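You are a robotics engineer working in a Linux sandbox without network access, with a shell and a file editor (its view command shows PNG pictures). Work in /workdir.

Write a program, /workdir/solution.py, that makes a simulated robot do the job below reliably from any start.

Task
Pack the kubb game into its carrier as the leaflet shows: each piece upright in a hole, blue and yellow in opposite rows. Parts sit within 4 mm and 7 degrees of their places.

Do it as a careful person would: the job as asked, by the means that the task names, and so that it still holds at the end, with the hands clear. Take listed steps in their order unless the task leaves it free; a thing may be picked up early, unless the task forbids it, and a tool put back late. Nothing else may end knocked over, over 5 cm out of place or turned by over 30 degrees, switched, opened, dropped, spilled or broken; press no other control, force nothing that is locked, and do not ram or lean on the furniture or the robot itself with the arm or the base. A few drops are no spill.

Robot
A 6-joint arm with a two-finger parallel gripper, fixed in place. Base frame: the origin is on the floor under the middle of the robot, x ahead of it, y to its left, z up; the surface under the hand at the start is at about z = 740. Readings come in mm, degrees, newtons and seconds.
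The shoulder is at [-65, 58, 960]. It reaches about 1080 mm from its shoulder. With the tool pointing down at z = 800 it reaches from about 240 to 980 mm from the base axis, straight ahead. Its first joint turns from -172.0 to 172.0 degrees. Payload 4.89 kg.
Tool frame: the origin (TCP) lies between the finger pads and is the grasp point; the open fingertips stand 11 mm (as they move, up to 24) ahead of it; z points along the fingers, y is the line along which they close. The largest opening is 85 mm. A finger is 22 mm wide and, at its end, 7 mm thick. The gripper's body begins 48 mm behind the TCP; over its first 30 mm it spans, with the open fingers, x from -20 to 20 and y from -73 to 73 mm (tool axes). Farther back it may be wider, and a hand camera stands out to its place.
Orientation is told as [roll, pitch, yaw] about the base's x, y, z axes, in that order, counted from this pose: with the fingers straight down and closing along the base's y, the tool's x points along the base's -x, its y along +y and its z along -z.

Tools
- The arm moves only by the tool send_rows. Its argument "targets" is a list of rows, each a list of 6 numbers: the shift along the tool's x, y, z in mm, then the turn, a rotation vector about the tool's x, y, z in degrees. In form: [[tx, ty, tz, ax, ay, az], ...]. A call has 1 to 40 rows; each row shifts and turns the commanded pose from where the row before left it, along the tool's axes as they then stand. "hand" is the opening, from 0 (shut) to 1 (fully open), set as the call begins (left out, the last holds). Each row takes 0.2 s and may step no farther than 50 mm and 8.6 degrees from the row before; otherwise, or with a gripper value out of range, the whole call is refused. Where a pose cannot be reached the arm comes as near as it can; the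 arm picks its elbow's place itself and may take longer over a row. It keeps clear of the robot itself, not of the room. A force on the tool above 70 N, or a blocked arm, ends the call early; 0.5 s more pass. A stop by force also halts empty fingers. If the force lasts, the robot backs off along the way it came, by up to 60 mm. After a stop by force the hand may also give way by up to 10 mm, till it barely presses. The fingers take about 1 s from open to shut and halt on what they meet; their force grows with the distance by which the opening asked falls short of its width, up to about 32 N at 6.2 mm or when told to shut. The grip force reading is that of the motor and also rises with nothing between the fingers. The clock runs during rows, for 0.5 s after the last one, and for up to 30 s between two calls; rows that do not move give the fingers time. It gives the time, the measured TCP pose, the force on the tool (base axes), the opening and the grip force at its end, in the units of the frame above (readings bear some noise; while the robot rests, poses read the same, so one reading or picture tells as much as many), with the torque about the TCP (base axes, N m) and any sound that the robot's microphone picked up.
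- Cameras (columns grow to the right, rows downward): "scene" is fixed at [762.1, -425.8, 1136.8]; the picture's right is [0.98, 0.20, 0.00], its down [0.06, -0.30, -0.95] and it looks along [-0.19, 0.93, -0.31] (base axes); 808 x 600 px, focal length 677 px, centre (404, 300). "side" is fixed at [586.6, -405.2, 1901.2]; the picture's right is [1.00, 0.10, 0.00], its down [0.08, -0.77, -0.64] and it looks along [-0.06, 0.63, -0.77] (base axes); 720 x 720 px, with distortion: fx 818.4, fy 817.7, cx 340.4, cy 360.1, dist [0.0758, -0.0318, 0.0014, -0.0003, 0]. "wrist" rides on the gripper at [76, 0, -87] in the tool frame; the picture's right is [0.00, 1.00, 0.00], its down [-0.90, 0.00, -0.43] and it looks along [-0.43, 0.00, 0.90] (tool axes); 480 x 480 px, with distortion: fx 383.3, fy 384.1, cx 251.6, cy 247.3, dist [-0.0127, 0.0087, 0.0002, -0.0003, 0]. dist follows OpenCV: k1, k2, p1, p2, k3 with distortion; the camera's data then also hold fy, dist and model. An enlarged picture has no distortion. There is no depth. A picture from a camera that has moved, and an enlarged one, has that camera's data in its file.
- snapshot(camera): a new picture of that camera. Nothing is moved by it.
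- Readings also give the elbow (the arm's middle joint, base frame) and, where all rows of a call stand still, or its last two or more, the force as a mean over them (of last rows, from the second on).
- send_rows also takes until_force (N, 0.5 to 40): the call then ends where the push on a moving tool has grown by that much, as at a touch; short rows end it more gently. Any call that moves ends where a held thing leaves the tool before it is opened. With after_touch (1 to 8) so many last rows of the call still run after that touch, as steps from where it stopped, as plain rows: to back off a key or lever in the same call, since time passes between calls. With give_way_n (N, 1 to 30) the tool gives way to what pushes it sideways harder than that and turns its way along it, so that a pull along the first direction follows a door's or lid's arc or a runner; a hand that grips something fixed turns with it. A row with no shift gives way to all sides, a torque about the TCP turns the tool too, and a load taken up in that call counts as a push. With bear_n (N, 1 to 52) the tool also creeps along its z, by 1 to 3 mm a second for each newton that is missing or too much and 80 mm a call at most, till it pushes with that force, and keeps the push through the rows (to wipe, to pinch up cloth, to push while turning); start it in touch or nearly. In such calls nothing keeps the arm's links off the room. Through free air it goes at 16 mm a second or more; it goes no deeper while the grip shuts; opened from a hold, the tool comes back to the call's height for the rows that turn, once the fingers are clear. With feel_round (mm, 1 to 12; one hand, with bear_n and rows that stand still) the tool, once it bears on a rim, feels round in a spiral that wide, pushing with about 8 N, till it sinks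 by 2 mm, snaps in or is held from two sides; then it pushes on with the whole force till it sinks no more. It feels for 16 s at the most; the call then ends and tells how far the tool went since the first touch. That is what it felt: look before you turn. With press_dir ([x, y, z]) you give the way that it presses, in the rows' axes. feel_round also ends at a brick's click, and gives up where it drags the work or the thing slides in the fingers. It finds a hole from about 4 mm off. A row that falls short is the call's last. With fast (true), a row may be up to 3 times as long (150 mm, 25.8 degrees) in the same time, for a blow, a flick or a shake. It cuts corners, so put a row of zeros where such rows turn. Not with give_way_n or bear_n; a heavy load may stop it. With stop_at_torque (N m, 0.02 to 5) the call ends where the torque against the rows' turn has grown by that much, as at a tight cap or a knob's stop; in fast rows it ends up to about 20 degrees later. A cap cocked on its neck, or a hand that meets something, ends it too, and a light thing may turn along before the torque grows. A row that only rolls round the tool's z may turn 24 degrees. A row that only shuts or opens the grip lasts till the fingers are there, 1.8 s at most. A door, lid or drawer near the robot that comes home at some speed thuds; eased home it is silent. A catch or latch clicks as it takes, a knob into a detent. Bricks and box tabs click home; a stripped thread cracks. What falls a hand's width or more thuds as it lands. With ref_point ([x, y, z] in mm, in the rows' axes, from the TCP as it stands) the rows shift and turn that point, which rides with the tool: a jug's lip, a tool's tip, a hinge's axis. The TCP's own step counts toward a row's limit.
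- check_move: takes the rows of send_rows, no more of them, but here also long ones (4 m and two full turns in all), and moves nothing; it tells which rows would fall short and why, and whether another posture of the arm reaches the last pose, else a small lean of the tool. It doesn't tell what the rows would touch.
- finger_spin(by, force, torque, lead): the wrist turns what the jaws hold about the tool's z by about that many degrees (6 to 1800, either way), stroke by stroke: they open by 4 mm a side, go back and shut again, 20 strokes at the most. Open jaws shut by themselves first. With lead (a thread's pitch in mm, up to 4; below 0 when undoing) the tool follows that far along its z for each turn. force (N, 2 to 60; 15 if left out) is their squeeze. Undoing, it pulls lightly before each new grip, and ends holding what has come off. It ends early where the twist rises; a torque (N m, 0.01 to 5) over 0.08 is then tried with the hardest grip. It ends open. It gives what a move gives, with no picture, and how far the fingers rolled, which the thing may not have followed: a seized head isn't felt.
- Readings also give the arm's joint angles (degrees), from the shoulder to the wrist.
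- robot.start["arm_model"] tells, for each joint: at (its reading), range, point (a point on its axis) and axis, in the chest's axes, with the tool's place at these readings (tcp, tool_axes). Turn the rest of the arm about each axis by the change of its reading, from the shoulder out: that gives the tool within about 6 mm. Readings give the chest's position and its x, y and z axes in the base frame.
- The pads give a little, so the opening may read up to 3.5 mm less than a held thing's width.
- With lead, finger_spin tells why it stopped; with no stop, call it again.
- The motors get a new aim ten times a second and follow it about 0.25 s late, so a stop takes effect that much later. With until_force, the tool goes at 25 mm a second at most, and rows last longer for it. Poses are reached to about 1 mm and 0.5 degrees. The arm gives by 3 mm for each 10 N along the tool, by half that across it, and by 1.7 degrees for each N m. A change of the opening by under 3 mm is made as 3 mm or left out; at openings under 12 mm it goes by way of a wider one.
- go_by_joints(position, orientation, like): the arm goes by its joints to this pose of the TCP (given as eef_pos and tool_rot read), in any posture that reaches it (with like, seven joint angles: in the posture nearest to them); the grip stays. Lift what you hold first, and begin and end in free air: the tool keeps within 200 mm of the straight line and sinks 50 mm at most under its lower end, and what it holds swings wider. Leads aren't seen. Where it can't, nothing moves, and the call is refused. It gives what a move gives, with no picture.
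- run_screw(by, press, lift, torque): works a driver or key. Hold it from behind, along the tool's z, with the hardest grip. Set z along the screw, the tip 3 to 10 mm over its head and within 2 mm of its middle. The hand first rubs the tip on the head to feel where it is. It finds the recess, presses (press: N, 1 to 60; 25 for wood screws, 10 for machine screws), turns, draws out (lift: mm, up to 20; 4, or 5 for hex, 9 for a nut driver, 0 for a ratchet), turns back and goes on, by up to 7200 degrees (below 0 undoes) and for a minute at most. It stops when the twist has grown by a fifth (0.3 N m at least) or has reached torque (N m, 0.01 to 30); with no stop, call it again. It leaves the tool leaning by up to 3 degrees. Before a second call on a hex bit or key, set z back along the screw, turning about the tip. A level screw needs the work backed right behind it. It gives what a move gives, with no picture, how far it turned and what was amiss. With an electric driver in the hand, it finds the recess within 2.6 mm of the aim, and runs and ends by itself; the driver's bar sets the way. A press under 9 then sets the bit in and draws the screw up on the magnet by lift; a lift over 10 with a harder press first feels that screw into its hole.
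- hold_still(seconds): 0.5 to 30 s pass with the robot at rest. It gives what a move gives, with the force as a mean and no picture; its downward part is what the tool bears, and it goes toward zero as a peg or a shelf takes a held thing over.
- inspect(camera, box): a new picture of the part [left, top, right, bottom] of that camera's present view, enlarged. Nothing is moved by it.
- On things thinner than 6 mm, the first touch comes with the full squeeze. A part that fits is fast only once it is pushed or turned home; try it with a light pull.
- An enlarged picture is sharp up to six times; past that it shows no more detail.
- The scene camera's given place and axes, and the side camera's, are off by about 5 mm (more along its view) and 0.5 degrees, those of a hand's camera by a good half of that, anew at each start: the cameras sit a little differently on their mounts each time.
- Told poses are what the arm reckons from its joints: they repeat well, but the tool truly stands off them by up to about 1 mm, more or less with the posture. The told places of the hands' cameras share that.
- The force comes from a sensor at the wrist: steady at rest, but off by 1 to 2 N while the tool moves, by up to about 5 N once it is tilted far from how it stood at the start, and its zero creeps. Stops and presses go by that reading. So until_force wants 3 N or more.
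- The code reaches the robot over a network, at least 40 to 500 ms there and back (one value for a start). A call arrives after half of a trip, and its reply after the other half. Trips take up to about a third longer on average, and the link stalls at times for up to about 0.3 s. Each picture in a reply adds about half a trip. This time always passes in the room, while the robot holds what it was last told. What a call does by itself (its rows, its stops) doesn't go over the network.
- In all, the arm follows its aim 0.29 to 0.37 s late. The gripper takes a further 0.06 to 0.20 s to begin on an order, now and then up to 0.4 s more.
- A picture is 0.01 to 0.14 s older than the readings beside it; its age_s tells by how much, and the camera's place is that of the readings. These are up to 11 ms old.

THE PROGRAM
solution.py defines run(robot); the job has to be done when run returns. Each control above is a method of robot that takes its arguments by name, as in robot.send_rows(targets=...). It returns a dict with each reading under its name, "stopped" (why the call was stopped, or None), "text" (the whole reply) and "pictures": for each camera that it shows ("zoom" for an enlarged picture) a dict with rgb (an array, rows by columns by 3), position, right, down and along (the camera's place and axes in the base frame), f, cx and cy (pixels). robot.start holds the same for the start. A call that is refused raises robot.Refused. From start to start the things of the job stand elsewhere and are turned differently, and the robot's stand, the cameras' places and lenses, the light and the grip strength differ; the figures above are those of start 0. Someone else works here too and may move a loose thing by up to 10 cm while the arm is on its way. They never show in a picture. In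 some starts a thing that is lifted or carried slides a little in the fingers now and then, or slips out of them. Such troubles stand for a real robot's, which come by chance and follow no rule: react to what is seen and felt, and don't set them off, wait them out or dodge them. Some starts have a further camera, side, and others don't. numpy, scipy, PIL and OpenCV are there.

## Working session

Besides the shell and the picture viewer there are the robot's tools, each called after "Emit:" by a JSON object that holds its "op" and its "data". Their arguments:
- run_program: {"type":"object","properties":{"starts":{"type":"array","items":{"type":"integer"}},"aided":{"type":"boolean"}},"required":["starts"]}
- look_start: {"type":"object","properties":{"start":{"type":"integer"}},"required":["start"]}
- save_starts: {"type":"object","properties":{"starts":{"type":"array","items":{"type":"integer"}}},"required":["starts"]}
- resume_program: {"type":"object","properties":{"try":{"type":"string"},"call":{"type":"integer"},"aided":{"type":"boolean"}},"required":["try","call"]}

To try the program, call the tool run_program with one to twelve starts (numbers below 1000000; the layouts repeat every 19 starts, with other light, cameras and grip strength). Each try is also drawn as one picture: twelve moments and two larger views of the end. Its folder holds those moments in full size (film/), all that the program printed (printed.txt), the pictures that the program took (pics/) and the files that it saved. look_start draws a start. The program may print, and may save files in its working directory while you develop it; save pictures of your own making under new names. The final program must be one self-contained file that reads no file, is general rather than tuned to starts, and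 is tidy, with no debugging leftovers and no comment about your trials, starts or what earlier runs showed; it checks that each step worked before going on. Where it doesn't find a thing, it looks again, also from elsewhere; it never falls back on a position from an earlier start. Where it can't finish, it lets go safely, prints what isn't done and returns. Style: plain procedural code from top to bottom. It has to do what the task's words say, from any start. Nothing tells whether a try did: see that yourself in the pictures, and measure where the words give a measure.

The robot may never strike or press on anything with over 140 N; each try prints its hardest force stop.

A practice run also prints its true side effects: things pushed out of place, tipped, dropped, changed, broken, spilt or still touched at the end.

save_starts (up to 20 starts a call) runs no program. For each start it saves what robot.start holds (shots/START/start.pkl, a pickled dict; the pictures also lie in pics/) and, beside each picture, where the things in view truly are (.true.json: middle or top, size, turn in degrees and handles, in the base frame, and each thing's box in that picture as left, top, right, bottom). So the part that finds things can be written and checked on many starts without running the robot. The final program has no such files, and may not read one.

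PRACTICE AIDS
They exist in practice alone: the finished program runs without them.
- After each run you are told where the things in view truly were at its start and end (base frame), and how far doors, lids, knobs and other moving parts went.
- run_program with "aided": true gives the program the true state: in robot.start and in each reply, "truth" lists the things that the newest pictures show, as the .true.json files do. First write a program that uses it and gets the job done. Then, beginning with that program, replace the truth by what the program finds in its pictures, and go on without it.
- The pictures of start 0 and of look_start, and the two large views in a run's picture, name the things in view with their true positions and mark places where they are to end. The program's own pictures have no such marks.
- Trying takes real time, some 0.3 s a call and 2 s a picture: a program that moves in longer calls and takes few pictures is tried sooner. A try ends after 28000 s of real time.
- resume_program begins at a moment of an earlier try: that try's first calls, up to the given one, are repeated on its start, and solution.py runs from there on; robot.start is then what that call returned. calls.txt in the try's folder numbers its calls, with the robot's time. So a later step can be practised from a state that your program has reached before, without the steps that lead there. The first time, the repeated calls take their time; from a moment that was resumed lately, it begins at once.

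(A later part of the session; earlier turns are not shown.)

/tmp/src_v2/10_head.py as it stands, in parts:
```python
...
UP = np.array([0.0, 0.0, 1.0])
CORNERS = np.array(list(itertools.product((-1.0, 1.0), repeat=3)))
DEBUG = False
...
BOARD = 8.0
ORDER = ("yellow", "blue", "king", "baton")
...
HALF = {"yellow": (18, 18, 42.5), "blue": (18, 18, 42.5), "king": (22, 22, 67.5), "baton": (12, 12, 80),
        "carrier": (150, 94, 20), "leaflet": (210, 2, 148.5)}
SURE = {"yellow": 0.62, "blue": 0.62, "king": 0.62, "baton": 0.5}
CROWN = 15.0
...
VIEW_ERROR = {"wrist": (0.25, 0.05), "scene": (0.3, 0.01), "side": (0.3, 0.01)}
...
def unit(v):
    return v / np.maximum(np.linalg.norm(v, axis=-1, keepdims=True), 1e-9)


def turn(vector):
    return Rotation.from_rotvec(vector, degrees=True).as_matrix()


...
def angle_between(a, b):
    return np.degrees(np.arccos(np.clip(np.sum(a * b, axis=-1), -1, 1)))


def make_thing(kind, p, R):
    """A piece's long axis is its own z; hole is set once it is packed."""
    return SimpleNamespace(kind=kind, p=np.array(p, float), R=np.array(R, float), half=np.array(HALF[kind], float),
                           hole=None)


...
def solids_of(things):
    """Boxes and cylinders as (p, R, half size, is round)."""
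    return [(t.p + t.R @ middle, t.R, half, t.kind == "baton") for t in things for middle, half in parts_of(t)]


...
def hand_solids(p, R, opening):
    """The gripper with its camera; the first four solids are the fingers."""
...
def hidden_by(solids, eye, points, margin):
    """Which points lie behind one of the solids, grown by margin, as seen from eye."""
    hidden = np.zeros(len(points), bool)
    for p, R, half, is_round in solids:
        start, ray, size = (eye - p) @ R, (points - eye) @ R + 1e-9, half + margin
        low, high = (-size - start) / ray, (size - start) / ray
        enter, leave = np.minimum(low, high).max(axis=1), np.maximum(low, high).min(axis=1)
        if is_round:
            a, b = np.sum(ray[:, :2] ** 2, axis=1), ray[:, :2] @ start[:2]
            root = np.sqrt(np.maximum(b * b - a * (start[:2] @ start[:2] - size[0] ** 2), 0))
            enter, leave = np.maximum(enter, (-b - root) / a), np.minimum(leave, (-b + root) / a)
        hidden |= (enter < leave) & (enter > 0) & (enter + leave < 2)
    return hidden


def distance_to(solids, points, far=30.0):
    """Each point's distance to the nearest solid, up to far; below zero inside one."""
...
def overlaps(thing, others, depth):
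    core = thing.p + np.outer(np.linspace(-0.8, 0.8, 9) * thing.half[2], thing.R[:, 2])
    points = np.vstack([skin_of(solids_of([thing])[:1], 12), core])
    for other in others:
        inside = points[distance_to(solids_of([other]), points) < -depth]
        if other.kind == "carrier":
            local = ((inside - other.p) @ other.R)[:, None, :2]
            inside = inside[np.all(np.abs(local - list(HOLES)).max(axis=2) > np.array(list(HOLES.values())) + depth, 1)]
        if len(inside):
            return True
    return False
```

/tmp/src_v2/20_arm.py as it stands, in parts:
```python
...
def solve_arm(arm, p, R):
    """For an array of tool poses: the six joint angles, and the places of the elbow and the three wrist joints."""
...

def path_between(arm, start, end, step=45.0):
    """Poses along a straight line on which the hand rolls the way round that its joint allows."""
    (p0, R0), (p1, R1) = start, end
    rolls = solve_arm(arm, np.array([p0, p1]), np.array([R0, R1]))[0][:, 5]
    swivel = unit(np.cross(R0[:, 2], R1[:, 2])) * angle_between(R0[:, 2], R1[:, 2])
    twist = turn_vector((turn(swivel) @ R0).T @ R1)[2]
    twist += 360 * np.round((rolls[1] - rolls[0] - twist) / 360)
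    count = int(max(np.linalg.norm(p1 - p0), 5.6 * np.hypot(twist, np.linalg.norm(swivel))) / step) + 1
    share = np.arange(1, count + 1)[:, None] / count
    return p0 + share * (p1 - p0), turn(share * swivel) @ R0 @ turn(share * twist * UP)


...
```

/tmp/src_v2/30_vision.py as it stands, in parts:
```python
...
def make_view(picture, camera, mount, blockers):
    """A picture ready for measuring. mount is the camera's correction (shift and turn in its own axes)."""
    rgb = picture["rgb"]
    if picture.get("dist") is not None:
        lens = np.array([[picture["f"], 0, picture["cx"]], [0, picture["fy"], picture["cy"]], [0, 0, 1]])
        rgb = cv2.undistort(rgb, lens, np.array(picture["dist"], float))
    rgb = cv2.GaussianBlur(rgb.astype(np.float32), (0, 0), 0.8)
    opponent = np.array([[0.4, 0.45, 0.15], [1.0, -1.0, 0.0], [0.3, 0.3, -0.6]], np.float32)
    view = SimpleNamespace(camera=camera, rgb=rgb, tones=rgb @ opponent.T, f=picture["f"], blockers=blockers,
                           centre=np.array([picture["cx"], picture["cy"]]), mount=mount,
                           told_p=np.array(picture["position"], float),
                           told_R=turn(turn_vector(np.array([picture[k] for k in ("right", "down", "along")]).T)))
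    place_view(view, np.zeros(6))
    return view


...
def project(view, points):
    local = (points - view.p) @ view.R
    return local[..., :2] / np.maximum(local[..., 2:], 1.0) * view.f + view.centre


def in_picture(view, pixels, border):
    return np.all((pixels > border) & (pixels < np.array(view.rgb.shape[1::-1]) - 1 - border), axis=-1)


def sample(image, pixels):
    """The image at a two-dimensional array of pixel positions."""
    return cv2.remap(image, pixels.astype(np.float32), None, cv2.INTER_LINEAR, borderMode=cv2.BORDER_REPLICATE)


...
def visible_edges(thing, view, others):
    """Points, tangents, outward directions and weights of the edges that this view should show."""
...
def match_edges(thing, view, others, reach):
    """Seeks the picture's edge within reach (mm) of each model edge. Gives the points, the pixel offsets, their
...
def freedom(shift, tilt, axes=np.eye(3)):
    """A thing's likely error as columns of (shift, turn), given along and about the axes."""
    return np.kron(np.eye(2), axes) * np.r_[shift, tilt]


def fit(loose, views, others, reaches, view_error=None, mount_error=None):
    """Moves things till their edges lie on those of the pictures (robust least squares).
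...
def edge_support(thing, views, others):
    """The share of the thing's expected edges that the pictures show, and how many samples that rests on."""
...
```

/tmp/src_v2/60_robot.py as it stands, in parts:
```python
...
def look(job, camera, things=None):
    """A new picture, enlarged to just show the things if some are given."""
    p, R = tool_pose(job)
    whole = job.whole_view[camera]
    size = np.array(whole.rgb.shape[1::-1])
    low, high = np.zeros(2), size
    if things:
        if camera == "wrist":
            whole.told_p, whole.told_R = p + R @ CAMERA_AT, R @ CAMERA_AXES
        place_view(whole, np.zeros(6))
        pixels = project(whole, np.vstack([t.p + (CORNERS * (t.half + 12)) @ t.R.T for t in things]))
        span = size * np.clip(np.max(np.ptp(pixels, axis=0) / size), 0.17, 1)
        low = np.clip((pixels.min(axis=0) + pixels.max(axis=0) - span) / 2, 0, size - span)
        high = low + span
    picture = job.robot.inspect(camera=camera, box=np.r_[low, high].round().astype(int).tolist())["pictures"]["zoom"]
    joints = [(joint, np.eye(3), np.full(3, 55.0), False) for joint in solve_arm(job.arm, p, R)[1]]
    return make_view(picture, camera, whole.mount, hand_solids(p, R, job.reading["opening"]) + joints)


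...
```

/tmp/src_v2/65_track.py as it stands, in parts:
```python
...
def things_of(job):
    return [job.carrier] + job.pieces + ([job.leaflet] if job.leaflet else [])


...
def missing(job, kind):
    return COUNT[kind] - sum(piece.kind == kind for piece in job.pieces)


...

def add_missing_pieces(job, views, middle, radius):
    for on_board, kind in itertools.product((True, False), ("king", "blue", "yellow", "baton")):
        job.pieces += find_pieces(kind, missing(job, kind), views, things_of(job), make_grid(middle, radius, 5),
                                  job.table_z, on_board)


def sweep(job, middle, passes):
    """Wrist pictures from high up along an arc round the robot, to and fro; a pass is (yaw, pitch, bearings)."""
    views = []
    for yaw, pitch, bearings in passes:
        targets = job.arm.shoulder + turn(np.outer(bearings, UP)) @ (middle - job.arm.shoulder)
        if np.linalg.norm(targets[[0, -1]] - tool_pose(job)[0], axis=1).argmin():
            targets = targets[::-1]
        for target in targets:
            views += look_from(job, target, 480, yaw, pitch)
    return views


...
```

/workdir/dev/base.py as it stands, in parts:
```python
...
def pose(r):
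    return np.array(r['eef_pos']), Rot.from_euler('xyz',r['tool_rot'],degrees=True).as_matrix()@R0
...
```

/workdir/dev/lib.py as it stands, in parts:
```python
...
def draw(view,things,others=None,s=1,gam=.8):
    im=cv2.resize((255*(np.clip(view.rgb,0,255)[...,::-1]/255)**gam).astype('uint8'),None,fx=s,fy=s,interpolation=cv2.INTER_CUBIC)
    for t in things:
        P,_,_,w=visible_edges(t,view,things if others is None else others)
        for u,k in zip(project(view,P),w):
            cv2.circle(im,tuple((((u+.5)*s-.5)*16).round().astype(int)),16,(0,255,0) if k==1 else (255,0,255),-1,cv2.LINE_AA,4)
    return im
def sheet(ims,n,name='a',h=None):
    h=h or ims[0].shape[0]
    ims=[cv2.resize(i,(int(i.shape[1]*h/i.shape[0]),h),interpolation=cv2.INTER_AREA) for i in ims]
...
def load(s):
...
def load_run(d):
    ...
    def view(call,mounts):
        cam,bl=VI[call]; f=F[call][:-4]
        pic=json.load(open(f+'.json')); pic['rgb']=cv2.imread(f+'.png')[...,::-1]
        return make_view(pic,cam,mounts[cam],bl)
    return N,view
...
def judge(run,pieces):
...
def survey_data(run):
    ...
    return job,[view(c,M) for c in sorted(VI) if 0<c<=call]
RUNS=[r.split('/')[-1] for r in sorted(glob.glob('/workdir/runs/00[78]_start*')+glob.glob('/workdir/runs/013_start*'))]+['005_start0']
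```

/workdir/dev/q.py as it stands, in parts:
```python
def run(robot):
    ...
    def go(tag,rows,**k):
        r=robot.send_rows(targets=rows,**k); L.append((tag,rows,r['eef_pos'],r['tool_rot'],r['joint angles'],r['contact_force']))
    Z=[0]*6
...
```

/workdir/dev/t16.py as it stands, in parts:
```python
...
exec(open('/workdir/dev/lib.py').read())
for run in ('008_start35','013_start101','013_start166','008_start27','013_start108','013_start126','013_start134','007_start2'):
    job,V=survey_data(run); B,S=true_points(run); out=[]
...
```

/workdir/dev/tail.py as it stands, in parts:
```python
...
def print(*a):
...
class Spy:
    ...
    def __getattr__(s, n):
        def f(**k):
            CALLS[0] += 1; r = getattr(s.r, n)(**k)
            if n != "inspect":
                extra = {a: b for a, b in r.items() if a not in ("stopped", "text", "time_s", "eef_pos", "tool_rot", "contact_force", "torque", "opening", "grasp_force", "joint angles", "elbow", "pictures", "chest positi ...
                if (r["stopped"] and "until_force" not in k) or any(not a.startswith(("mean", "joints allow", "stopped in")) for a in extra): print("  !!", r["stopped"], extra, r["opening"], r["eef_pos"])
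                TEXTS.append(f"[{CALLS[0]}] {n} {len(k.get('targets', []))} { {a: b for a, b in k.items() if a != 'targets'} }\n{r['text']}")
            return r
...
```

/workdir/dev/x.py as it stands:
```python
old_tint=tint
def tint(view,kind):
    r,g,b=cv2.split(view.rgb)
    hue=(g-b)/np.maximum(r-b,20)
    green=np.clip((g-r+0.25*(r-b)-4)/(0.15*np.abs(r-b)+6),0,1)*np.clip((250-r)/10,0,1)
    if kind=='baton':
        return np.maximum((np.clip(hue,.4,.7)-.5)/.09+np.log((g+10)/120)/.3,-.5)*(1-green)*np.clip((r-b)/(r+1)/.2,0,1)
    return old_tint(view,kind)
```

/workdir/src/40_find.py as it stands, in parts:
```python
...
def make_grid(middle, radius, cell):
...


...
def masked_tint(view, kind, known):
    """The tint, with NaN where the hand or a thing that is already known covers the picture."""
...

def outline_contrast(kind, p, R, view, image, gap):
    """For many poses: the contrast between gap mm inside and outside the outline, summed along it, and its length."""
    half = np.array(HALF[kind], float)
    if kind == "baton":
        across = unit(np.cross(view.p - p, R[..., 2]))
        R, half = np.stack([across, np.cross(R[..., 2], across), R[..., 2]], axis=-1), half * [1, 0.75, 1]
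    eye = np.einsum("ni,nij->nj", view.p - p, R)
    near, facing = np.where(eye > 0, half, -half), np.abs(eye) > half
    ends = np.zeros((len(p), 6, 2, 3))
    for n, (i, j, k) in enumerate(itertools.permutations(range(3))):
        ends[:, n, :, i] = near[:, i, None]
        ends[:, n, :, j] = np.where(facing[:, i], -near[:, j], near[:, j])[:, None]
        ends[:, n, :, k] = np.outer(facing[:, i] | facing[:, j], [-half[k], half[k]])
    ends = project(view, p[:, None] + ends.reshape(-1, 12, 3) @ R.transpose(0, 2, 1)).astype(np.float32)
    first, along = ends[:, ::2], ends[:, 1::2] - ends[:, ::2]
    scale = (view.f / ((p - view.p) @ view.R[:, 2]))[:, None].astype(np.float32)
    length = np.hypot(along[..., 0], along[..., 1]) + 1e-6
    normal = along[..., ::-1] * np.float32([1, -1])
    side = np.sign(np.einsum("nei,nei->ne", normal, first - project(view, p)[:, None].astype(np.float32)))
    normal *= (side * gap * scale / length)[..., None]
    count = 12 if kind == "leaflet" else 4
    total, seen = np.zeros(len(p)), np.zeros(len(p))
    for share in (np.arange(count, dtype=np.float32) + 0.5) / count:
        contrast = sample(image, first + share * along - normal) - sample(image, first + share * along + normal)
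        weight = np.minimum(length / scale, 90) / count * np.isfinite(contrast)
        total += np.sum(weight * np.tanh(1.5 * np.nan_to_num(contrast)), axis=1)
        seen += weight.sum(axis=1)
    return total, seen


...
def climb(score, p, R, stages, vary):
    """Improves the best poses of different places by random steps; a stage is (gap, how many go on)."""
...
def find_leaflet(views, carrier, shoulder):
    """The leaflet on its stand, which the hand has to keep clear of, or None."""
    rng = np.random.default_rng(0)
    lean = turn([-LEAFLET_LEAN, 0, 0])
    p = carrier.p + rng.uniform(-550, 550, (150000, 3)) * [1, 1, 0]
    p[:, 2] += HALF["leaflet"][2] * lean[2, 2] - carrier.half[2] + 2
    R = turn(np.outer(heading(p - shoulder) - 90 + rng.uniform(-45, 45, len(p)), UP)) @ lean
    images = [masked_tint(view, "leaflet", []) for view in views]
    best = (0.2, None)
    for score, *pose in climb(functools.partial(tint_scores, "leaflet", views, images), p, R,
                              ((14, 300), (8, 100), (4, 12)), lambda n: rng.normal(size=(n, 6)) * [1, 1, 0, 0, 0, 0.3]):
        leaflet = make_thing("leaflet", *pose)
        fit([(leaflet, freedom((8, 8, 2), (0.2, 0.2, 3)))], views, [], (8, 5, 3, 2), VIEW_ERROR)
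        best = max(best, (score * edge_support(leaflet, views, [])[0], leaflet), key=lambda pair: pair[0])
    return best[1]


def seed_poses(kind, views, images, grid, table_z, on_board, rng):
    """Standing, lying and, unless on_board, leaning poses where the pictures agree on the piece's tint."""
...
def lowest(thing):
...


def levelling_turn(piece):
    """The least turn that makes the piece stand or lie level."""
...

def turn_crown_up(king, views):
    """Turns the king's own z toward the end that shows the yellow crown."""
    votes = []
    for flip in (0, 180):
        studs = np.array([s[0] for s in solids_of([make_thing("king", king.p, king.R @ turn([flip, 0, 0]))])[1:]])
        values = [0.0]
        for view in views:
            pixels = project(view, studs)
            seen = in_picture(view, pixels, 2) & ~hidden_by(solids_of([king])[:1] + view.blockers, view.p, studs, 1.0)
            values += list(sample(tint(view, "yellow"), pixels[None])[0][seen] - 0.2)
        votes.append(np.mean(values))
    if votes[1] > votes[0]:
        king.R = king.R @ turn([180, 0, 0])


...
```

```bash
cd /workdir && cat > dev/t18.py <<'EOF'
exec(open('/workdir/dev/lib.py').read())
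exec(open('/workdir/dev/x.py').read())
from multiprocessing import Pool
def work(run):
    job,V=survey_data(run); V=[v for v in V if v.camera=='wrist']+[V[-3],V[-1]]
    known,G=pickle.load(open(f'/workdir/runs/{run}/cands.pkl','rb')); out=[]
    for true,P in ((1,known[2:]),(0,G)):
        for p in P: out.append((p.kind,true,run,p.p,features(p,[v for v in V if in_picture(v,project(v,p.p),-60)],known)))
    return out
D=sum(Pool(2).map(work,RUNS),[])
pickle.dump(D,open('/tmp/D.pkl','wb'))
for kind in ORDER:
    for f in D[0][4]:
        t=np.sort([d[4][f] for d in D if d[0]==kind and d[1]]); g=np.sort([d[4][f] for d in D if d[0]==kind and not d[1]])
        if kind in sys.argv[1] or f==list(D[0][4])[-1]: print(f'{kind:7}{f:8} true',t[[0,1,4,len(t)//2]],'ghost',g[[-1,-2,-5,-20]])
EOF
cat >> dev/x.py <<'EOF'
TC={}
def tint_of(view,kind):
    if not hasattr(view,'tints'): view.tints={}
    if kind not in view.tints: view.tints[kind]=cv2.GaussianBlur(tint(view,kind),(0,0),.8)
    return view.tints[kind]
def features(p,V,known):
    F={}
    sh,n=edge_support(p,V,known); F['edge']=sh*n/(n+8)
    rows=[np.zeros((0,6))]
    for v in V:
        points,tang,outw,w=visible_edges(p,v,known)
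        if not len(points): continue
        _, offsets, slope, weights, sharp = match_edges(p, v, known, 1.5)
        e=sharp*(np.abs(offsets)<np.maximum(np.linalg.norm(slope, axis=1), 1.2))
        a=sample(tint_of(v,p.kind),project(v,points+np.array([-7,-4,3,5])[:,None,None]*outw))
        c=np.tanh(.75*(a[0]+a[1]-a[2]-a[3]))
        rows.append(np.c_[outw@p.R,e,c,a[0]][w==1])
    r=np.vstack(rows); n=len(r)
    F['tint']=r[:,4].sum()/(n+8)
    both=r[:,3]*np.clip(r[:,4]*2,0,1)
    F['both']=both.sum()/(n+8)
    def worst(val):
        m=val.sum()/(n+8); D=np.vstack([np.eye(3),-np.eye(3)]); W=(r[:,:3]@D.T>.6)
        return ((val@W+6*m)/(W.sum(0)+6))
    F['wedge']=worst(r[:,3]).min(); F['wtint']=worst(r[:,4]).min(); F['wboth']=worst(both).min()
    F['sum']=(F['edge']+F['tint'])/2
    s=worst((r[:,3]+r[:,4])/2)
    F['wsum']=s.min()
    F['mix']=(s.min()+F['sum'])/2
    return F
EOF
export OMP_NUM_THREADS=1; time python dev/t18.py yellow,baton
```

```text
yellow edge     true [0.71 0.71 0.76 0.89] ghost [0.73 0.73 0.69 0.64]
yellow tint     true [0.37 0.48 0.68 0.91] ghost [0.74 0.72 0.65 0.56]
yellow both     true [0.41 0.55 0.69 0.87] ghost [0.77 0.71 0.7  0.61]
yellow wedge    true [0.29 0.43 0.54 0.79] ghost [0.77 0.74 0.7  0.5 ]
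yellow wtint    true [-0.33  0.04  0.27  0.83] ghost [0.7  0.69 0.6  0.42]
yellow wboth    true [0.16 0.26 0.37 0.75] ghost [0.76 0.71 0.62 0.41]
yellow sum      true [0.54 0.62 0.72 0.89] ghost [0.72 0.71 0.68 0.6 ]
yellow wsum     true [0.18 0.28 0.49 0.83] ghost [0.73 0.7  0.63 0.45]
yellow mix      true [0.36 0.49 0.56 0.86] ghost [0.72 0.69 0.65 0.52]
blue   mix      true [0.54 0.62 0.68 0.88] ghost [0.63 0.63 0.6  0.33]
king   mix      true [0.9  0.9  0.93 0.95] ghost [0.69 0.69 0.64 0.52]
baton  edge     true [0.57 0.59 0.62 0.7 ] ghost [0.82 0.81 0.81 0.74]
baton  tint     true [0.37 0.52 0.71 0.87] ghost [0.88 0.88 0.83 0.81]
baton  both     true [0.43 0.52 0.53 0.67] ghost [0.84 0.84 0.78 0.74]
baton  wedge    true [0.18 0.31 0.33 0.52] ghost [0.82 0.77 0.66 0.52]
baton  wtint    true [-0.6  -0.5  -0.47  0.56] ghost [0.8  0.79 0.74 0.58]
baton  wboth    true [0.06 0.09 0.14 0.41] ghost [0.77 0.76 0.64 0.41]
baton  sum      true [0.55 0.64 0.68 0.78] ghost [0.85 0.84 0.79 0.77]
baton  wsum     true [0.07 0.17 0.2  0.6 ] ghost [0.78 0.77 0.68 0.53]
baton  mix      true [0.39 0.39 0.47 0.7 ] ghost [0.78 0.77 0.73 0.59]
real	0m21.505s
user	0m40.153s
sys	0m0.774s
```

```bash
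cd /workdir && cat > dev/t19.py <<'EOF'
exec(open('/workdir/dev/lib.py').read())
D=pickle.load(open('/tmp/D.pkl','rb')); f=sys.argv[1]; ims=[]; C={}
for kind in sys.argv[2].split(','):
  for true in map(int,sys.argv[3]):
    for d in sorted([d for d in D if d[0]==kind and d[1]==true],key=lambda d:d[4][f]*(1 if true else -1))[:8]:
        if d[2] not in C: C[d[2]]=survey_data(d[2])
        job,V=C[d[2]]; V=[v for v in V if v.camera=='wrist']+[V[-3],V[-1]]
        known,G=pickle.load(open(f'/workdir/runs/{d[2]}/cands.pkl','rb')); p=[t for t in known+G if np.allclose(t.p,d[3])][0]
        ns=[len(visible_edges(p,v,known)[0]) for v in V]; v=V[np.argmax(ns)]
        im=cv2.getRectSubPix(draw(v,[p],known),(170,170),tuple(project(v,p.p)))
        cv2.putText(im,f"{d[2][9:]} {d[4][f]:.2f} v{sum(n>10 for n in ns)} z{p.p[2]:.0f}",(2,14),0,.5,(255,255,255),1); ims.append(im)
sheet(ims,8)
EOF
python dev/t19.py sum yellow,baton 01
```

```text
(no output)
```

View /workdir/pics/a.jpg

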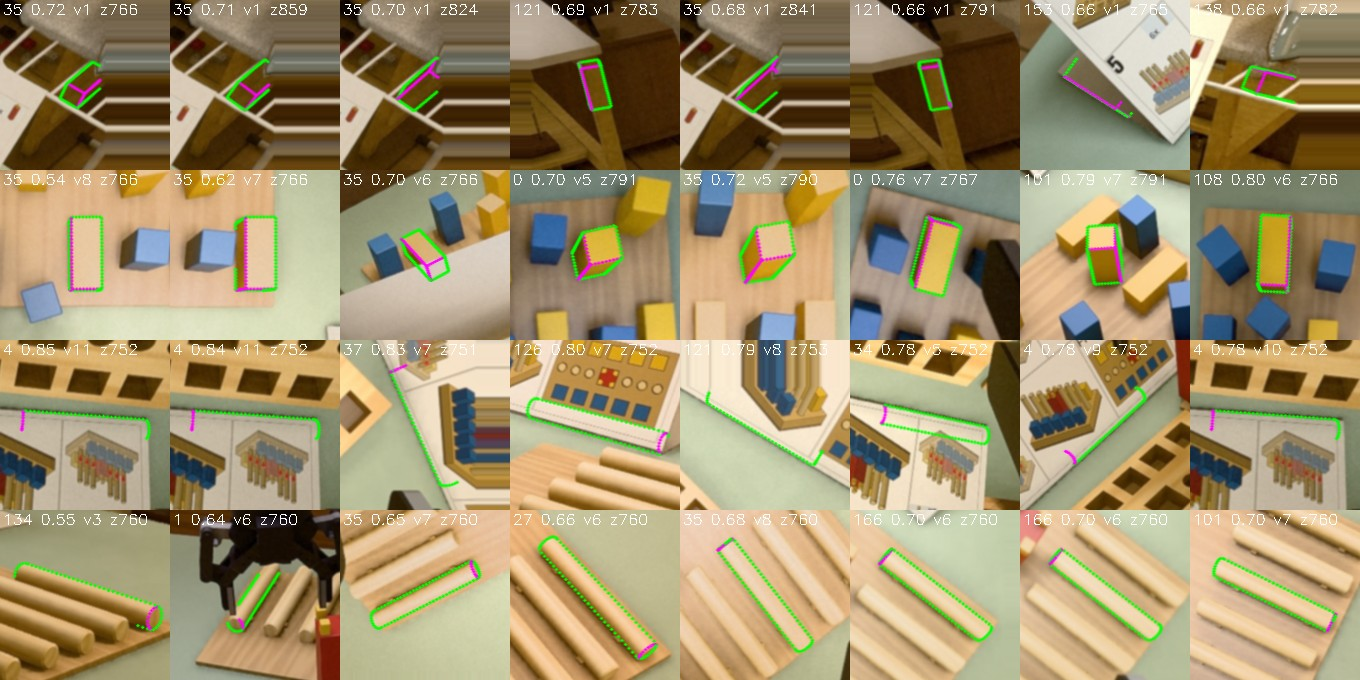

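```bash
cd /workdir && python - <<'EOF'
def sub(f,a,b):
    s=open(f).read(); assert s.count(a)==1,(f,a); open(f,'w').write(s.replace(a,b))
sub('src/20_arm.py','''def path_between(''','''def arm_solids(arm, p, R):
    """Cylinders round the arm's links and joint housings."""
    elbow, first, middle, last = solve_arm(arm, p, R)[1]
    aside, down = unit(middle - first), unit(last - middle)
    links = [(arm.shoulder + 138 * aside, elbow + 138 * aside, 60), (elbow - 60 * aside, elbow + 210 * aside, 68),
             (elbow, first, 50), (first - 65 * aside, middle, 48), (middle - 70 * down, last, 48),
             (last - 70 * R[:, 2], last + 80 * R[:, 2], 48)]
    return [((a + b) / 2, turn(unit(np.cross(UP, b - a)) * angle_between(UP, unit(b - a))),
             np.array([radius, radius, np.linalg.norm(b - a) / 2]), True) for a, b, radius in links]


def path_between(''')
sub('src/60_robot.py','''    joints = [(joint, np.eye(3), np.full(3, 55.0), False) for joint in solve_arm(job.arm, p, R)[1]]
    return make_view(picture, camera, whole.mount, hand_solids(p, R, job.reading["opening"]) + joints)''','''    return make_view(picture, camera, whole.mount, hand_solids(p, R, job.reading["opening"]) + arm_solids(job.arm, p, R))''')
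sub('dev/lib.py','''        return make_view(pic,cam,mounts[cam],bl)''','''        if len(bl)==20:
            R=bl[15][1]; bl=bl[:16]+arm_solids(N[0][2]['arm'],bl[15][0]+195*R[:,2],R)
        return make_view(pic,cam,mounts[cam],bl)''')
sub('src/10_head.py','''        inside = points[distance_to(solids_of([other]), points) < -depth]''','''        inside = points[distance_to(solids_of([other]), points) < (3 if other.kind == "leaflet" else -depth)]''')
exec(open('/workdir/dev/lib.py').read())
ims=[]
for run,calls in (('008_start34',(88,111,116,181,393,460)),('008_start35',(540,603))):
    N,view=load_run(run)
    for n in N:
        if n[1] in calls and n[0]=='in_hand':
            for c in n[3][2:] if n[1]!=116 else n[3]:
                v=view(c,n[5]); job=SimpleNamespace(**n[2]); im=draw(v,[job.held],things_of(job))
                h,w=im.shape[:2]; uv=np.stack(np.meshgrid(np.arange(0,w,4),np.arange(0,h,4)),-1)
                P=v.p+np.c_[(uv.reshape(-1,2)-v.centre)/v.f,np.ones(uv.size//2)]@v.R.T*2500
                m=cv2.resize(hidden_by(v.blockers,v.p,P,0).reshape(uv.shape[:2]).astype('uint8'),(w,h))
                cv2.drawContours(im,cv2.findContours(m,cv2.RETR_LIST,cv2.CHAIN_APPROX_NONE)[0],-1,(0,0,255),3); ims.append(im)
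sheet(ims,5,h=280)
EOF
```

```text
(no output)
```

View /workdir/pics/a.jpg

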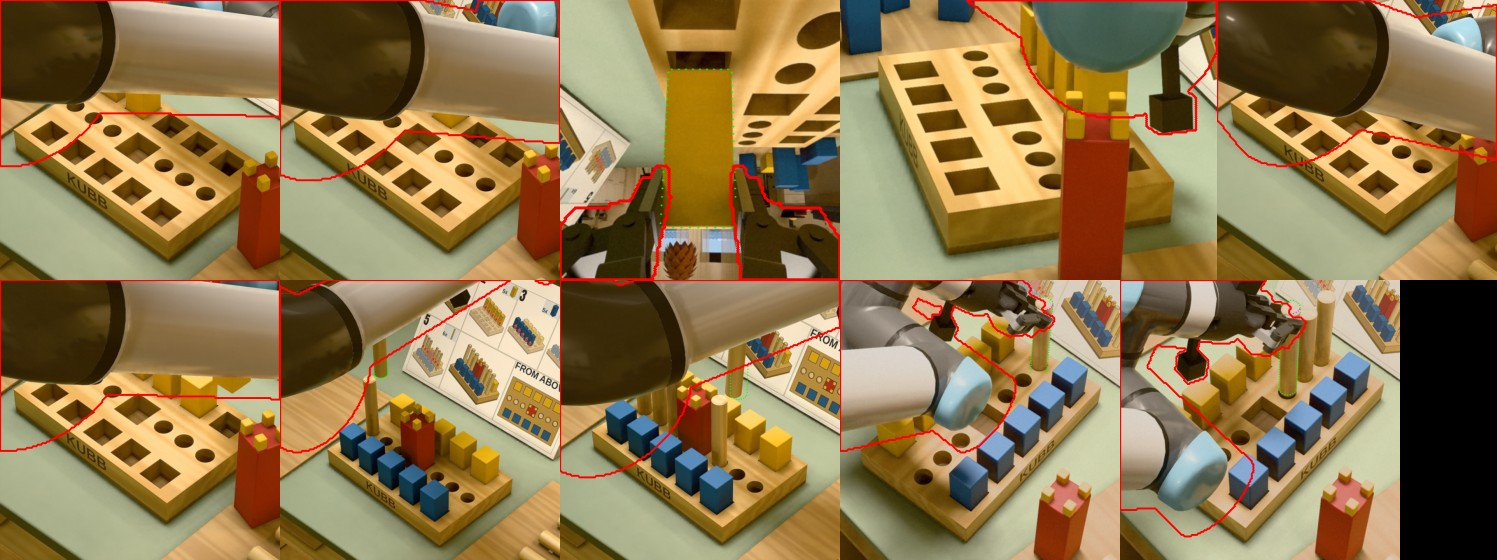

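```bash
cd /workdir && python - <<'EOF'
def sub(f,a,b):
    s=open(f).read(); assert s.count(a)==1,(f,a); open(f,'w').write(s.replace(a,b))
sub('src/20_arm.py','''elbow + 138 * aside, 60), (elbow - 60 * aside, elbow + 210 * aside, 68),
             (elbow, first, 50), (first - 65 * aside, middle, 48), (middle - 70 * down, last, 48),
             (last - 70 * R[:, 2], last + 80 * R[:, 2], 48)]''','''elbow + 138 * aside, 58), (elbow - 48 * aside, elbow + 210 * aside, 62),
             (elbow, first, 44), (first - 58 * aside, middle, 43), (middle - 62 * down, last, 43),
             (last - 62 * R[:, 2], last + 80 * R[:, 2], 43)]''')
exec(open('/workdir/dev/lib.py').read())
ims=[]
N,view=load_run('008_start34')
for n in N:
    if n[1] in (111,116,122,126,131,135) and n[0]=='in_hand':
        v=view(n[3][0],n[5]); job=SimpleNamespace(**n[2]); ims.append(draw(v,[job.held],things_of(job))[60:440,130:370]); print(n[1],job.grip[0],job.grip[1][:,2],job.reading['opening'],job.reading['grasp_force'],job.reading['contact_force'])
sheet(ims,6)
EOF
grep -A12 "^\[11[239]\]" runs/008_start34/texts.txt | grep "^\[\|force\|stopped" | cut -c1-150
```

```text
111 [-15.62  -0.    32.18] [ 0.79 -0.   -0.61] 36.0 27.2 [-1.0, 0.4, 0.9]
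116 [-14.22  -0.34  33.95] [ 0.76  0.   -0.65] 36.0 27.7 [-0.8, 0.4, 1.0]
122 [-17.05  -0.02  44.71] [ 0.79  0.   -0.61] 36.0 27.9 [-0.9, 0.6, 1.2]
126 [-18.52  -0.52  15.22] [ 0.61  0.   -0.8 ] 36.0 28.0 [-0.5, 0.4, 0.1]
131 [-8.11 -0.09 23.45] [ 0.61 -0.   -0.8 ] 36.0 28.0 [-1.1, 1.0, 1.3]
135 [-14.73  -0.37  29.02] [ 0.75  0.   -0.66] 36.0 27.5 [-0.5, 0.1, 0.2]
[112] send_rows 1 {}
contact_force: [-0.3, 0.5, 0.7]
grasp_force: 28.2
[113] send_rows 14 {'until_force': 8}
contact_force: [-0.8, 0.4, 1.0]
grasp_force: 27.7
[119] send_rows 22 {'until_force': 10}
contact_force: [-0.9, 0.6, 1.2]
grasp_force: 27.9
```

View /workdir/pics/a.jpg

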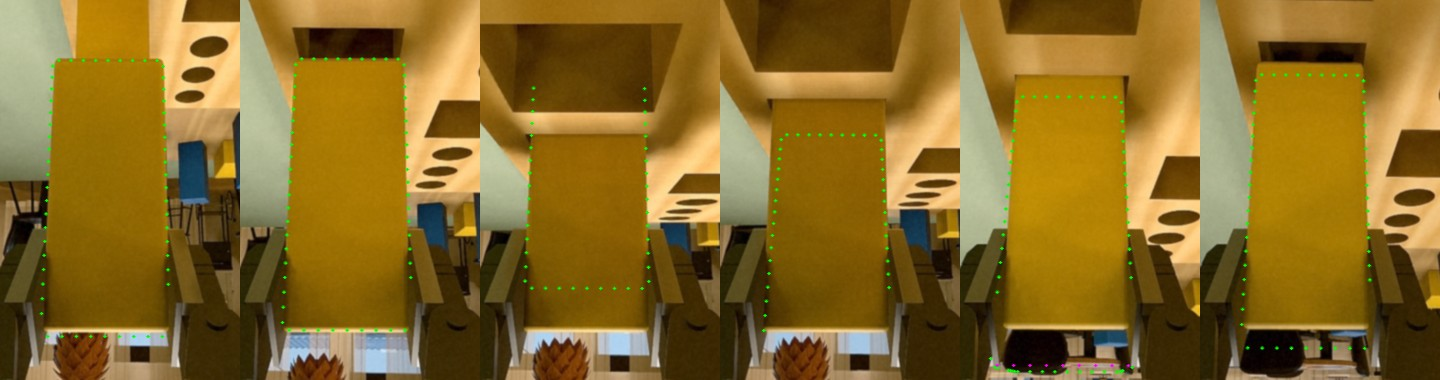

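```bash
cd /workdir && python - <<'EOF'
def sub(f,a,b):
    s=open(f).read(); assert s.count(a)==1,(f,a); open(f,'w').write(s.replace(a,b))
sub('src/10_head.py','''        hidden |= (enter < leave) & (enter > 0) & (enter + leave < 2)
''','''        hidden |= (enter < leave) & (enter > 0) & (enter + leave < 2)
''')
sub('src/10_head.py','''    """Which points lie behind one of the solids, grown by margin, as seen from eye."""
    hidden = np.zeros(len(points), bool)''','''    """Which points lie inside one of the solids or, as seen from eye, behind one that is grown by margin."""
    hidden = distance_to(solids, points, 0.0) < -2''')
EOF
cat > dev/t20.py <<'EOF'
exec(open('/workdir/dev/lib.py').read())
from multiprocessing import Pool
def work(run):
    job,V=survey_data(run); V=[v for v in V if v.camera=='wrist']+[V[-3],V[-1]]
    known,G=pickle.load(open(f'/workdir/runs/{run}/cands.pkl','rb')); out=[]
    for v in V: v.soft=cv2.GaussianBlur(v.rgb,(0,0),.7)
    for true,P in ((1,known[2:]),(0,G)):
        for p in P:
            if not true and overlaps(p,known,4): continue
            A=[];E=[]
            for v in V:
                points,tang,outw,w=visible_edges(p,v,known)
                if not len(points): continue
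                _, offsets, slope, weights, sharp = match_edges(p, v, known, 1.5)
                E.append((sharp*(np.abs(offsets)<np.maximum(np.linalg.norm(slope, axis=1), 1.2)))[w==1])
                A.append(sample(v.soft,project(v,points+np.array([-7,-4,3,5])[:,None,None]*outw))[:,w==1])
            if A: out.append((p.kind,true,run,np.concatenate(A,1),np.concatenate(E)))
    return out
pickle.dump(sum(Pool(2).map(work,RUNS),[]),open('/tmp/S.pkl','wb'))
EOF
cat > dev/t21.py <<'EOF'
import pickle,numpy as np,itertools
np.set_printoptions(precision=2,suppress=True)
S=pickle.load(open('/tmp/S.pkl','rb'))
def tint(c,h,l,s,o,hi):
    r,g,b=np.moveaxis(c,-1,0)
    hue=(g-b)/np.maximum(r-b,20); sat=(r-b)/(r+10)
    green=np.clip((g-r+0.25*(r-b)-4)/(0.15*np.abs(r-b)+6),0,1)*np.clip((250-r)/10,0,1)*np.clip((.65-sat)/.1,0,1)
    return np.maximum((np.clip(hue,.3,hi)-.55)*h+np.log((g+10)/150)*l+(sat-.5)*s+o,-.5)*(1-green)*np.clip(sat/.2,0,1)
for kind in('yellow','baton'):
    D=[d for d in S if d[0]==kind]; C=np.concatenate([d[3] for d in D],1); idx=np.concatenate([[i]*len(d[4]) for i,d in enumerate(D)]).astype(int); T=np.array([d[1] for d in D])==1
    n=np.bincount(idx,minlength=len(D)); e=np.array([d[4].sum() for d in D])/(n+40); res=[]
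    for par in itertools.product((8,14,22),(0,1,2,4,6),(-3,0,3,6),(0,.7,1.5,3),(.65,.75)):
        a=tint(C,*par); t=np.bincount(idx,np.tanh(.75*(a[0]+a[1]-a[2]-a[3])),len(D))/(n+40); s=(t+e)/2
        tr=np.sort(s[T]); gh=np.sort(s[~T]); res.append((tr[:4].mean()-gh[-8:].mean(),par,tr[[0,1,4,40]],gh[[-1,-2,-5,-20]]))
    print(kind,'edge',np.sort(e[T])[:3],np.sort(e[~T])[-3:])
    for r in sorted(res,key=lambda r:-r[0])[:6]: print(round(r[0],3),*r[1:])
EOF
export OMP_NUM_THREADS=1; python dev/t20.py; python dev/t21.py
```

```text
yellow edge [0.66 0.67 0.69] [0.52 0.53 0.55]
0.438 (22, 6, 6, 0.7, 0.65) [0.66 0.68 0.72 0.8 ] [0.28 0.27 0.24 0.2 ]
0.425 (8, 4, 6, 0, 0.65) [0.65 0.67 0.7  0.79] [0.27 0.25 0.25 0.2 ]
0.424 (14, 4, 6, 0, 0.65) [0.64 0.7  0.73 0.81] [0.3  0.28 0.26 0.22]
0.421 (8, 4, 6, 0, 0.75) [0.61 0.67 0.71 0.79] [0.27 0.25 0.24 0.2 ]
0.418 (22, 6, 6, 0, 0.65) [0.61 0.66 0.71 0.78] [0.27 0.25 0.24 0.19]
0.414 (14, 6, 6, 0.7, 0.65) [0.65 0.66 0.7  0.78] [0.27 0.24 0.24 0.18]
baton edge [0.54 0.55 0.56] [0.59 0.62 0.66]
0.184 (14, 4, 6, 0, 0.65) [0.49 0.56 0.6  0.73] [0.41 0.39 0.36 0.32]
0.178 (8, 4, 6, 0, 0.65) [0.48 0.52 0.58 0.71] [0.37 0.36 0.33 0.3 ]
0.161 (22, 4, 6, 1.5, 0.65) [0.51 0.6  0.63 0.75] [0.45 0.44 0.43 0.38]
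0.156 (8, 6, 6, 0, 0.65) [0.55 0.55 0.6  0.69] [0.43 0.43 0.41 0.35]
0.15 (14, 6, 6, 0, 0.65) [0.55 0.56 0.63 0.71] [0.44 0.44 0.42 0.36]
0.149 (8, 4, 6, 0, 0.75) [0.47 0.51 0.55 0.7 ] [0.36 0.36 0.36 0.31]
```

```bash
cd /workdir && python - <<'EOF'
def sub(f,a,b):
    s=open(f).read(); assert s.count(a)==1,(f,a); open(f,'w').write(s.replace(a,b))
def between(f,a,b,new):
    s=open(f).read(); i=s.index(a); j=s.index(b,i) if b else len(s); open(f,'w').write(s[:i]+new+s[j:])
F='src/40_find.py'
between(F,'def tint(','def outline_contrast','''def tint(rgb, kind):
    """An image that is higher, by about 1, on a thing of this kind than around it."""
    r, g, b = cv2.split(rgb)
    if kind == "blue":
        return np.clip((b + 0.5 * g - 1.5 * r) / (g + 25) / 0.5, -0.3, 1.2)
    if kind == "king":
        return np.clip((r - 1.6 * g) / (r + 30) / 0.25, -0.2, 1.2)
    hue, richness = (g - b) / np.maximum(r - b, 20), (r - b) / (r + 10)
    table = np.prod(np.clip([(g - 0.75 * r - 0.25 * b - 4) / (0.15 * np.abs(r - b) + 6), (250 - r) / 10,
                             (0.65 - richness) / 0.1], 0, 1), axis=0)
    if kind == "leaflet":
        return np.maximum(np.log(np.minimum(r, 1.3 * b) + 30) / 0.3 - 14.5, -1) * (1 - table)
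    yellow = 14 * np.clip(hue, 0.3, 0.7) + 4.5 * np.log((g + 10) / 150) + 6 * richness - 10.5
    return np.maximum(yellow - 0.5 * (kind == "yellow"), -0.5) * (1 - table) * np.clip(richness / 0.2, 0, 1)


def masked_tints(views, kind, known):
    """Each view's tint, with NaN where the robot or a thing that is already known covers the picture."""
    images = []
    for view in views:
        if kind not in view.tints:
            view.tints[kind] = cv2.GaussianBlur(tint(view.rgb, kind), (0, 0), 0.8)
        image = view.tints[kind].copy()
        for p, R, half, _ in solids_of(t for t in known if t.kind != "carrier") + view.blockers:
            corners = p + (CORNERS * half) @ R.T
            if np.all((corners - view.p) @ view.R[:, 2] > 10):
                cv2.fillConvexPoly(image, cv2.convexHull(project(view, corners).astype(np.int32)), np.nan)
        image[[0, -1]] = image[:, [0, -1]] = np.nan
        images.append(image)
    return images


''')
sub(F,'images = [masked_tint(view, "leaflet", []) for view in views]','images = masked_tints(views, "leaflet", [])')
sub('src/30_vision.py','f=picture["f"], blockers=blockers,','tints={}, f=picture["f"], blockers=blockers,')
between(F,'def turn_crown_up','','''def turn_crown_up(king, views, table_z):
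    """Turns the king's own z toward the end that shows the yellow crown and has room for it."""
    votes = []
    for flip in (0, 180):
        studs = np.array([s[0] for s in solids_of([make_thing("king", king.p, king.R @ turn([flip, 0, 0]))])[1:]])
        values = [0.0]
        for view in views:
            pixels = project(view, studs)
            seen = in_picture(view, pixels, 2) & ~hidden_by(solids_of([king])[:1] + view.blockers, view.p, studs, 1.0)
            values += list(tint(sample(view.rgb, pixels[None]), "yellow")[0][seen])
        votes.append((studs[:, 2].min() > table_z + 2.5, np.mean(values)))
    if votes[1] > votes[0]:
        king.R = king.R @ turn([180, 0, 0])


def piece_support(piece, views, others):
    """How well edges and tint bear a loose piece out, from 0 to 1, and how many samples that rests on."""
    share, samples = edge_support(piece, views, others)
    images = masked_tints(views, piece.kind, [t for t in others if t is not piece])
    contrast, length = sum((np.ravel(outline_contrast(piece.kind, piece.p[None], piece.R[None], view, image, 3.5))
                            for view, image in zip(views, images)), np.zeros(2))
    return (share + (contrast + 50 * share) / (length + 50)) / 2, samples


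def refine_piece(piece, views, others, table_z):
    """Fits a roughly placed piece and gives its support. Resting level on a board, the table or the carrier is
    preferred to any other pose."""
    views = [view for view in views if in_picture(view, project(view, piece.p), -60)]
    p, R, level = piece.p, piece.R, levelling_turn(piece)
    trials = []
    for floor, weight in ((BOARD, 1.0), (0, 0.92), (2 * HALF["carrier"][2], 0.88), (None, 0.85)):
        piece.p, piece.R, free = p, R, freedom((4, 4, 4), (5, 5, 5))
        if floor is not None:
            piece.R, free = turn(level) @ R, freedom((4, 4, 0.1), (0.05, 0.05, 5))
            if np.linalg.norm(level) > 15 or abs(table_z + floor - lowest(piece)) > 14:
                continue
            piece.p = p + (table_z + floor - lowest(piece)) * UP
        fit([(piece, free)], views, others, (6, 4, 3, 2, 1.5), VIEW_ERROR)
        share, samples = piece_support(piece, views, others)
        trials.append((weight * share * samples / (samples + 8), piece.p, piece.R, share, samples))
    _, piece.p, piece.R, share, samples = max(trials, key=lambda trial: trial[0])
    return share, samples


def find_pieces(kind, wanted, views, known, grid, table_z, on_board, least):
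    """Up to so many pieces of one kind, other than the known things, within the grid and with at least this support."""
    rng = np.random.default_rng([len(views), len(known), int(100 * least)])
    found = []

    def vary(count):
        steps = rng.normal(size=(count, 6)) * np.repeat([0.6, 45 / HALF[kind][2]], 3)
        steps[::1 if on_board else 2, 2:5] = 0
        steps[::2, 5] *= 1 if kind == "baton" else 2
        return steps

    while len(found) < wanted:
        before = len(found)
        images = masked_tints(views, kind, known + found)
        p, R = seed_poses(kind, views, images, grid, table_z, on_board, rng)
        tried = []
        stages = (7, 200), (4.5, 100), (3, 60)
        for score, *pose in climb(functools.partial(tint_scores, kind, views, images), p, R, stages, vary):
            piece = make_thing(kind, *pose)
            if len(found) == wanted or score < least - 0.25 or len(tried) > wanted + 8:
                break
            if overlaps(piece, known + found, 8) or any(np.linalg.norm(piece.p - q) < 5 for q in tried):
                continue
            tried.append(piece.p)
            share, samples = refine_piece(piece, views, known + found, table_z)
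            DEBUG and print("   cand", kind, on_board, least, round(score, 2), round(share, 2), round(samples), piece.p.round(), piece.R[:, 2].round(2))
            if (share * samples / (samples + 40) > least and lowest(piece) > table_z - 4
                    and not overlaps(piece, known + found, 4)):
                found.append(piece)
                if kind == "king":
                    turn_crown_up(piece, views, table_z)
        if len(found) == before:
            break
    return found


''')
between('src/65_track.py','def add_missing_pieces','def sweep','''def add_missing_pieces(job, views, middle, radius):
    """Takes the clearest finds first, since each one hides what could be mistaken for the next."""
    for least, on_board, kind in itertools.product(TRUST, (True, False), ("king", "blue", "yellow", "baton")):
        job.pieces += find_pieces(kind, missing(job, kind), views, things_of(job), make_grid(middle, radius, 5),
                                  job.table_z, on_board, least)


''')
sub('src/10_head.py','SURE = {','TRUST = (0.68, 0.58, 0.5)\nSURE = {')
EOF
cat > dev/t22.py <<'EOF'
# full detection on survey views
exec(open('/workdir/dev/lib.py').read())
from multiprocessing import Pool
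def work(run):
    t0=time.time()
    job,V=survey_data(run); V=[v for v in V if v.camera=='wrist']+([V[-3]] if 'noside' in sys.argv else [V[-3],V[-1]])
    job.leaflet=pickle.load(open(f'/workdir/runs/{run}/leaflet.pkl','rb')); job.pieces=[]
    add_missing_pieces(job,V,job.carrier.p,750); s=judge(run,job.pieces); t1=time.time()
    def conf(p):
        a,n=piece_support(p,V,things_of(job)); return a*n/(n+40)
    s+=' low '+' '.join(f'{min([conf(p) for p in job.pieces if p.kind==k]+[9]):.2f}' for k in ORDER)
    if 'ghost' in sys.argv:
        s+=' ghosts '+' '.join(f'{k[:2]}{conf(g):.2f}' for k in ORDER for ob in(True,False) for g in find_pieces(k,1,V,things_of(job),make_grid(job.carrier.p,750,5),job.table_z,ob,.45))
    return f'{run[9:]} {t1-t0:.0f}s {s}'
for r in Pool(2).imap(work,RUNS): print(r,flush=True)
EOF
export OMP_NUM_THREADS=1; python dev/t22.py ghost
```

```text
1 48s n=17 err=1.7 king807,1.0 low 0.78 0.85 0.86 0.55 ghosts ki0.48
2 17s n=17 err=1.0  low 0.79 0.76 0.84 0.69 ghosts bl0.46
4 34s n=17 err=1.2  low 0.70 0.78 0.86 0.65 ghosts bl0.45
25 36s n=17 err=2.0  low 0.74 0.78 0.82 0.65 ghosts ki0.45
27 41s n=17 err=2.5  low 0.72 0.67 0.81 0.57 ghosts 
28 16s n=17 err=1.3  low 0.74 0.72 0.85 0.73 ghosts 
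34 16s n=17 err=1.5  low 0.72 0.73 0.85 0.74 ghosts ye0.53 bl0.51
35 74s n=16 err=0.9  low 0.59 0.69 0.85 0.58 ghosts ye0.45 ki0.49 ba0.55 ba0.45
37 27s n=17 err=1.5  low 0.67 0.74 0.85 0.72 ghosts 
101 48s n=17 err=1.6  low 0.80 0.77 0.81 0.65 ghosts ki0.45
108 20s n=17 err=1.7  low 0.74 0.82 0.86 0.71 ghosts 
121 16s n=17 err=1.6  low 0.73 0.74 0.85 0.70 ghosts ye0.48 ba0.48
126 21s n=17 err=1.1  low 0.72 0.75 0.83 0.72 ghosts ye0.46 bl0.50 ba0.52 ba0.50
134 46s n=17 err=1.5 king808,1.0 low 0.75 0.85 0.86 0.54 ghosts 
138 16s n=17 err=1.2  low 0.74 0.75 0.83 0.73 ghosts ba0.50
153 19s n=17 err=1.4 king807,1.0 low 0.81 0.84 0.84 0.69 ghosts ba0.55
166 29s n=17 err=3.0  low 0.82 0.75 0.86 0.62 ghosts bl0.49 ba0.53
0 16s n=17 err=1.3  low 0.71 0.80 0.87 0.73 ghosts ki0.53
```

```bash
cd /workdir && cat > dev/t23.py <<'EOF'
exec(open('/workdir/dev/lib.py').read())
from multiprocessing import Pool
def work(a):
    run,kinds=a
    job,V=survey_data(run); V=[v for v in V if v.camera=='wrist']+[V[-3],V[-1]]
    known,_=pickle.load(open(f'/workdir/runs/{run}/cands.pkl','rb')); ims=[]
    G=[g for k in kinds for ob in(True,False) for g in find_pieces(k,1,V,known,make_grid(job.carrier.p,750,5),job.table_z,ob,.5)]
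    if run=='008_start35':
        print([(p.kind[0],*np.round([*piece_support(p,V,known),edge_support(p,V,known)[0]],2).tolist()) for p in known if p.kind in('yellow','baton')])
    for p in G:
        ns=[len(visible_edges(p,v,known)[0]) for v in V]; v=V[np.argmax(ns)]
        im=cv2.getRectSubPix(draw(v,[p],known),(170,170),tuple(project(v,p.p))); ims.append(im)
        print(run,p.kind,p.p.round(),np.linalg.norm((p.p-job.arm.shoulder)[:2]).round(),[n for n in ns[:-2] if n],ns[-2:])
    return ims
sheet(sum(Pool(2).map(work,[('008_start35',['baton']),('008_start34',['yellow','blue']),('013_start126',['baton']),('013_start153',['baton']),('013_start166',['baton']),('005_start0',['king'])]),[]),8)
EOF
export OMP_NUM_THREADS=1; python dev/t23.py
```

```text
008_start34 yellow [564. 688. 843.] 853.0 [86, 72, 53, 42, 6, 99, 33] [117, 117]
013_start126 baton [ 783. 1277.  760.] 1467.0 [] [0, 70]
013_start126 baton [ 718. 1310.  855.] 1466.0 [] [0, 74]
013_start166 baton [193. 350. 828.] 374.0 [] [90, 0]
[('y', 0.99, 229.1, 0.99), ('y', 0.87, 331.6, 0.94), ('y', 0.85, 396.5, 0.85), ('y', 0.77, 455.5, 0.82), ('y', 0.66, 321.3, 0.91), ('b', 0.76, 517.0, 0.66), ('b', 0.78, 484.8, 0.66), ('b', 0.71, 470.4, 0.63), ('b', 0.63, 525.0, 0.58), ('b', 0.69, 535.9, 0.71), ('b', 0.58, 475.8, 0.64)]
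```

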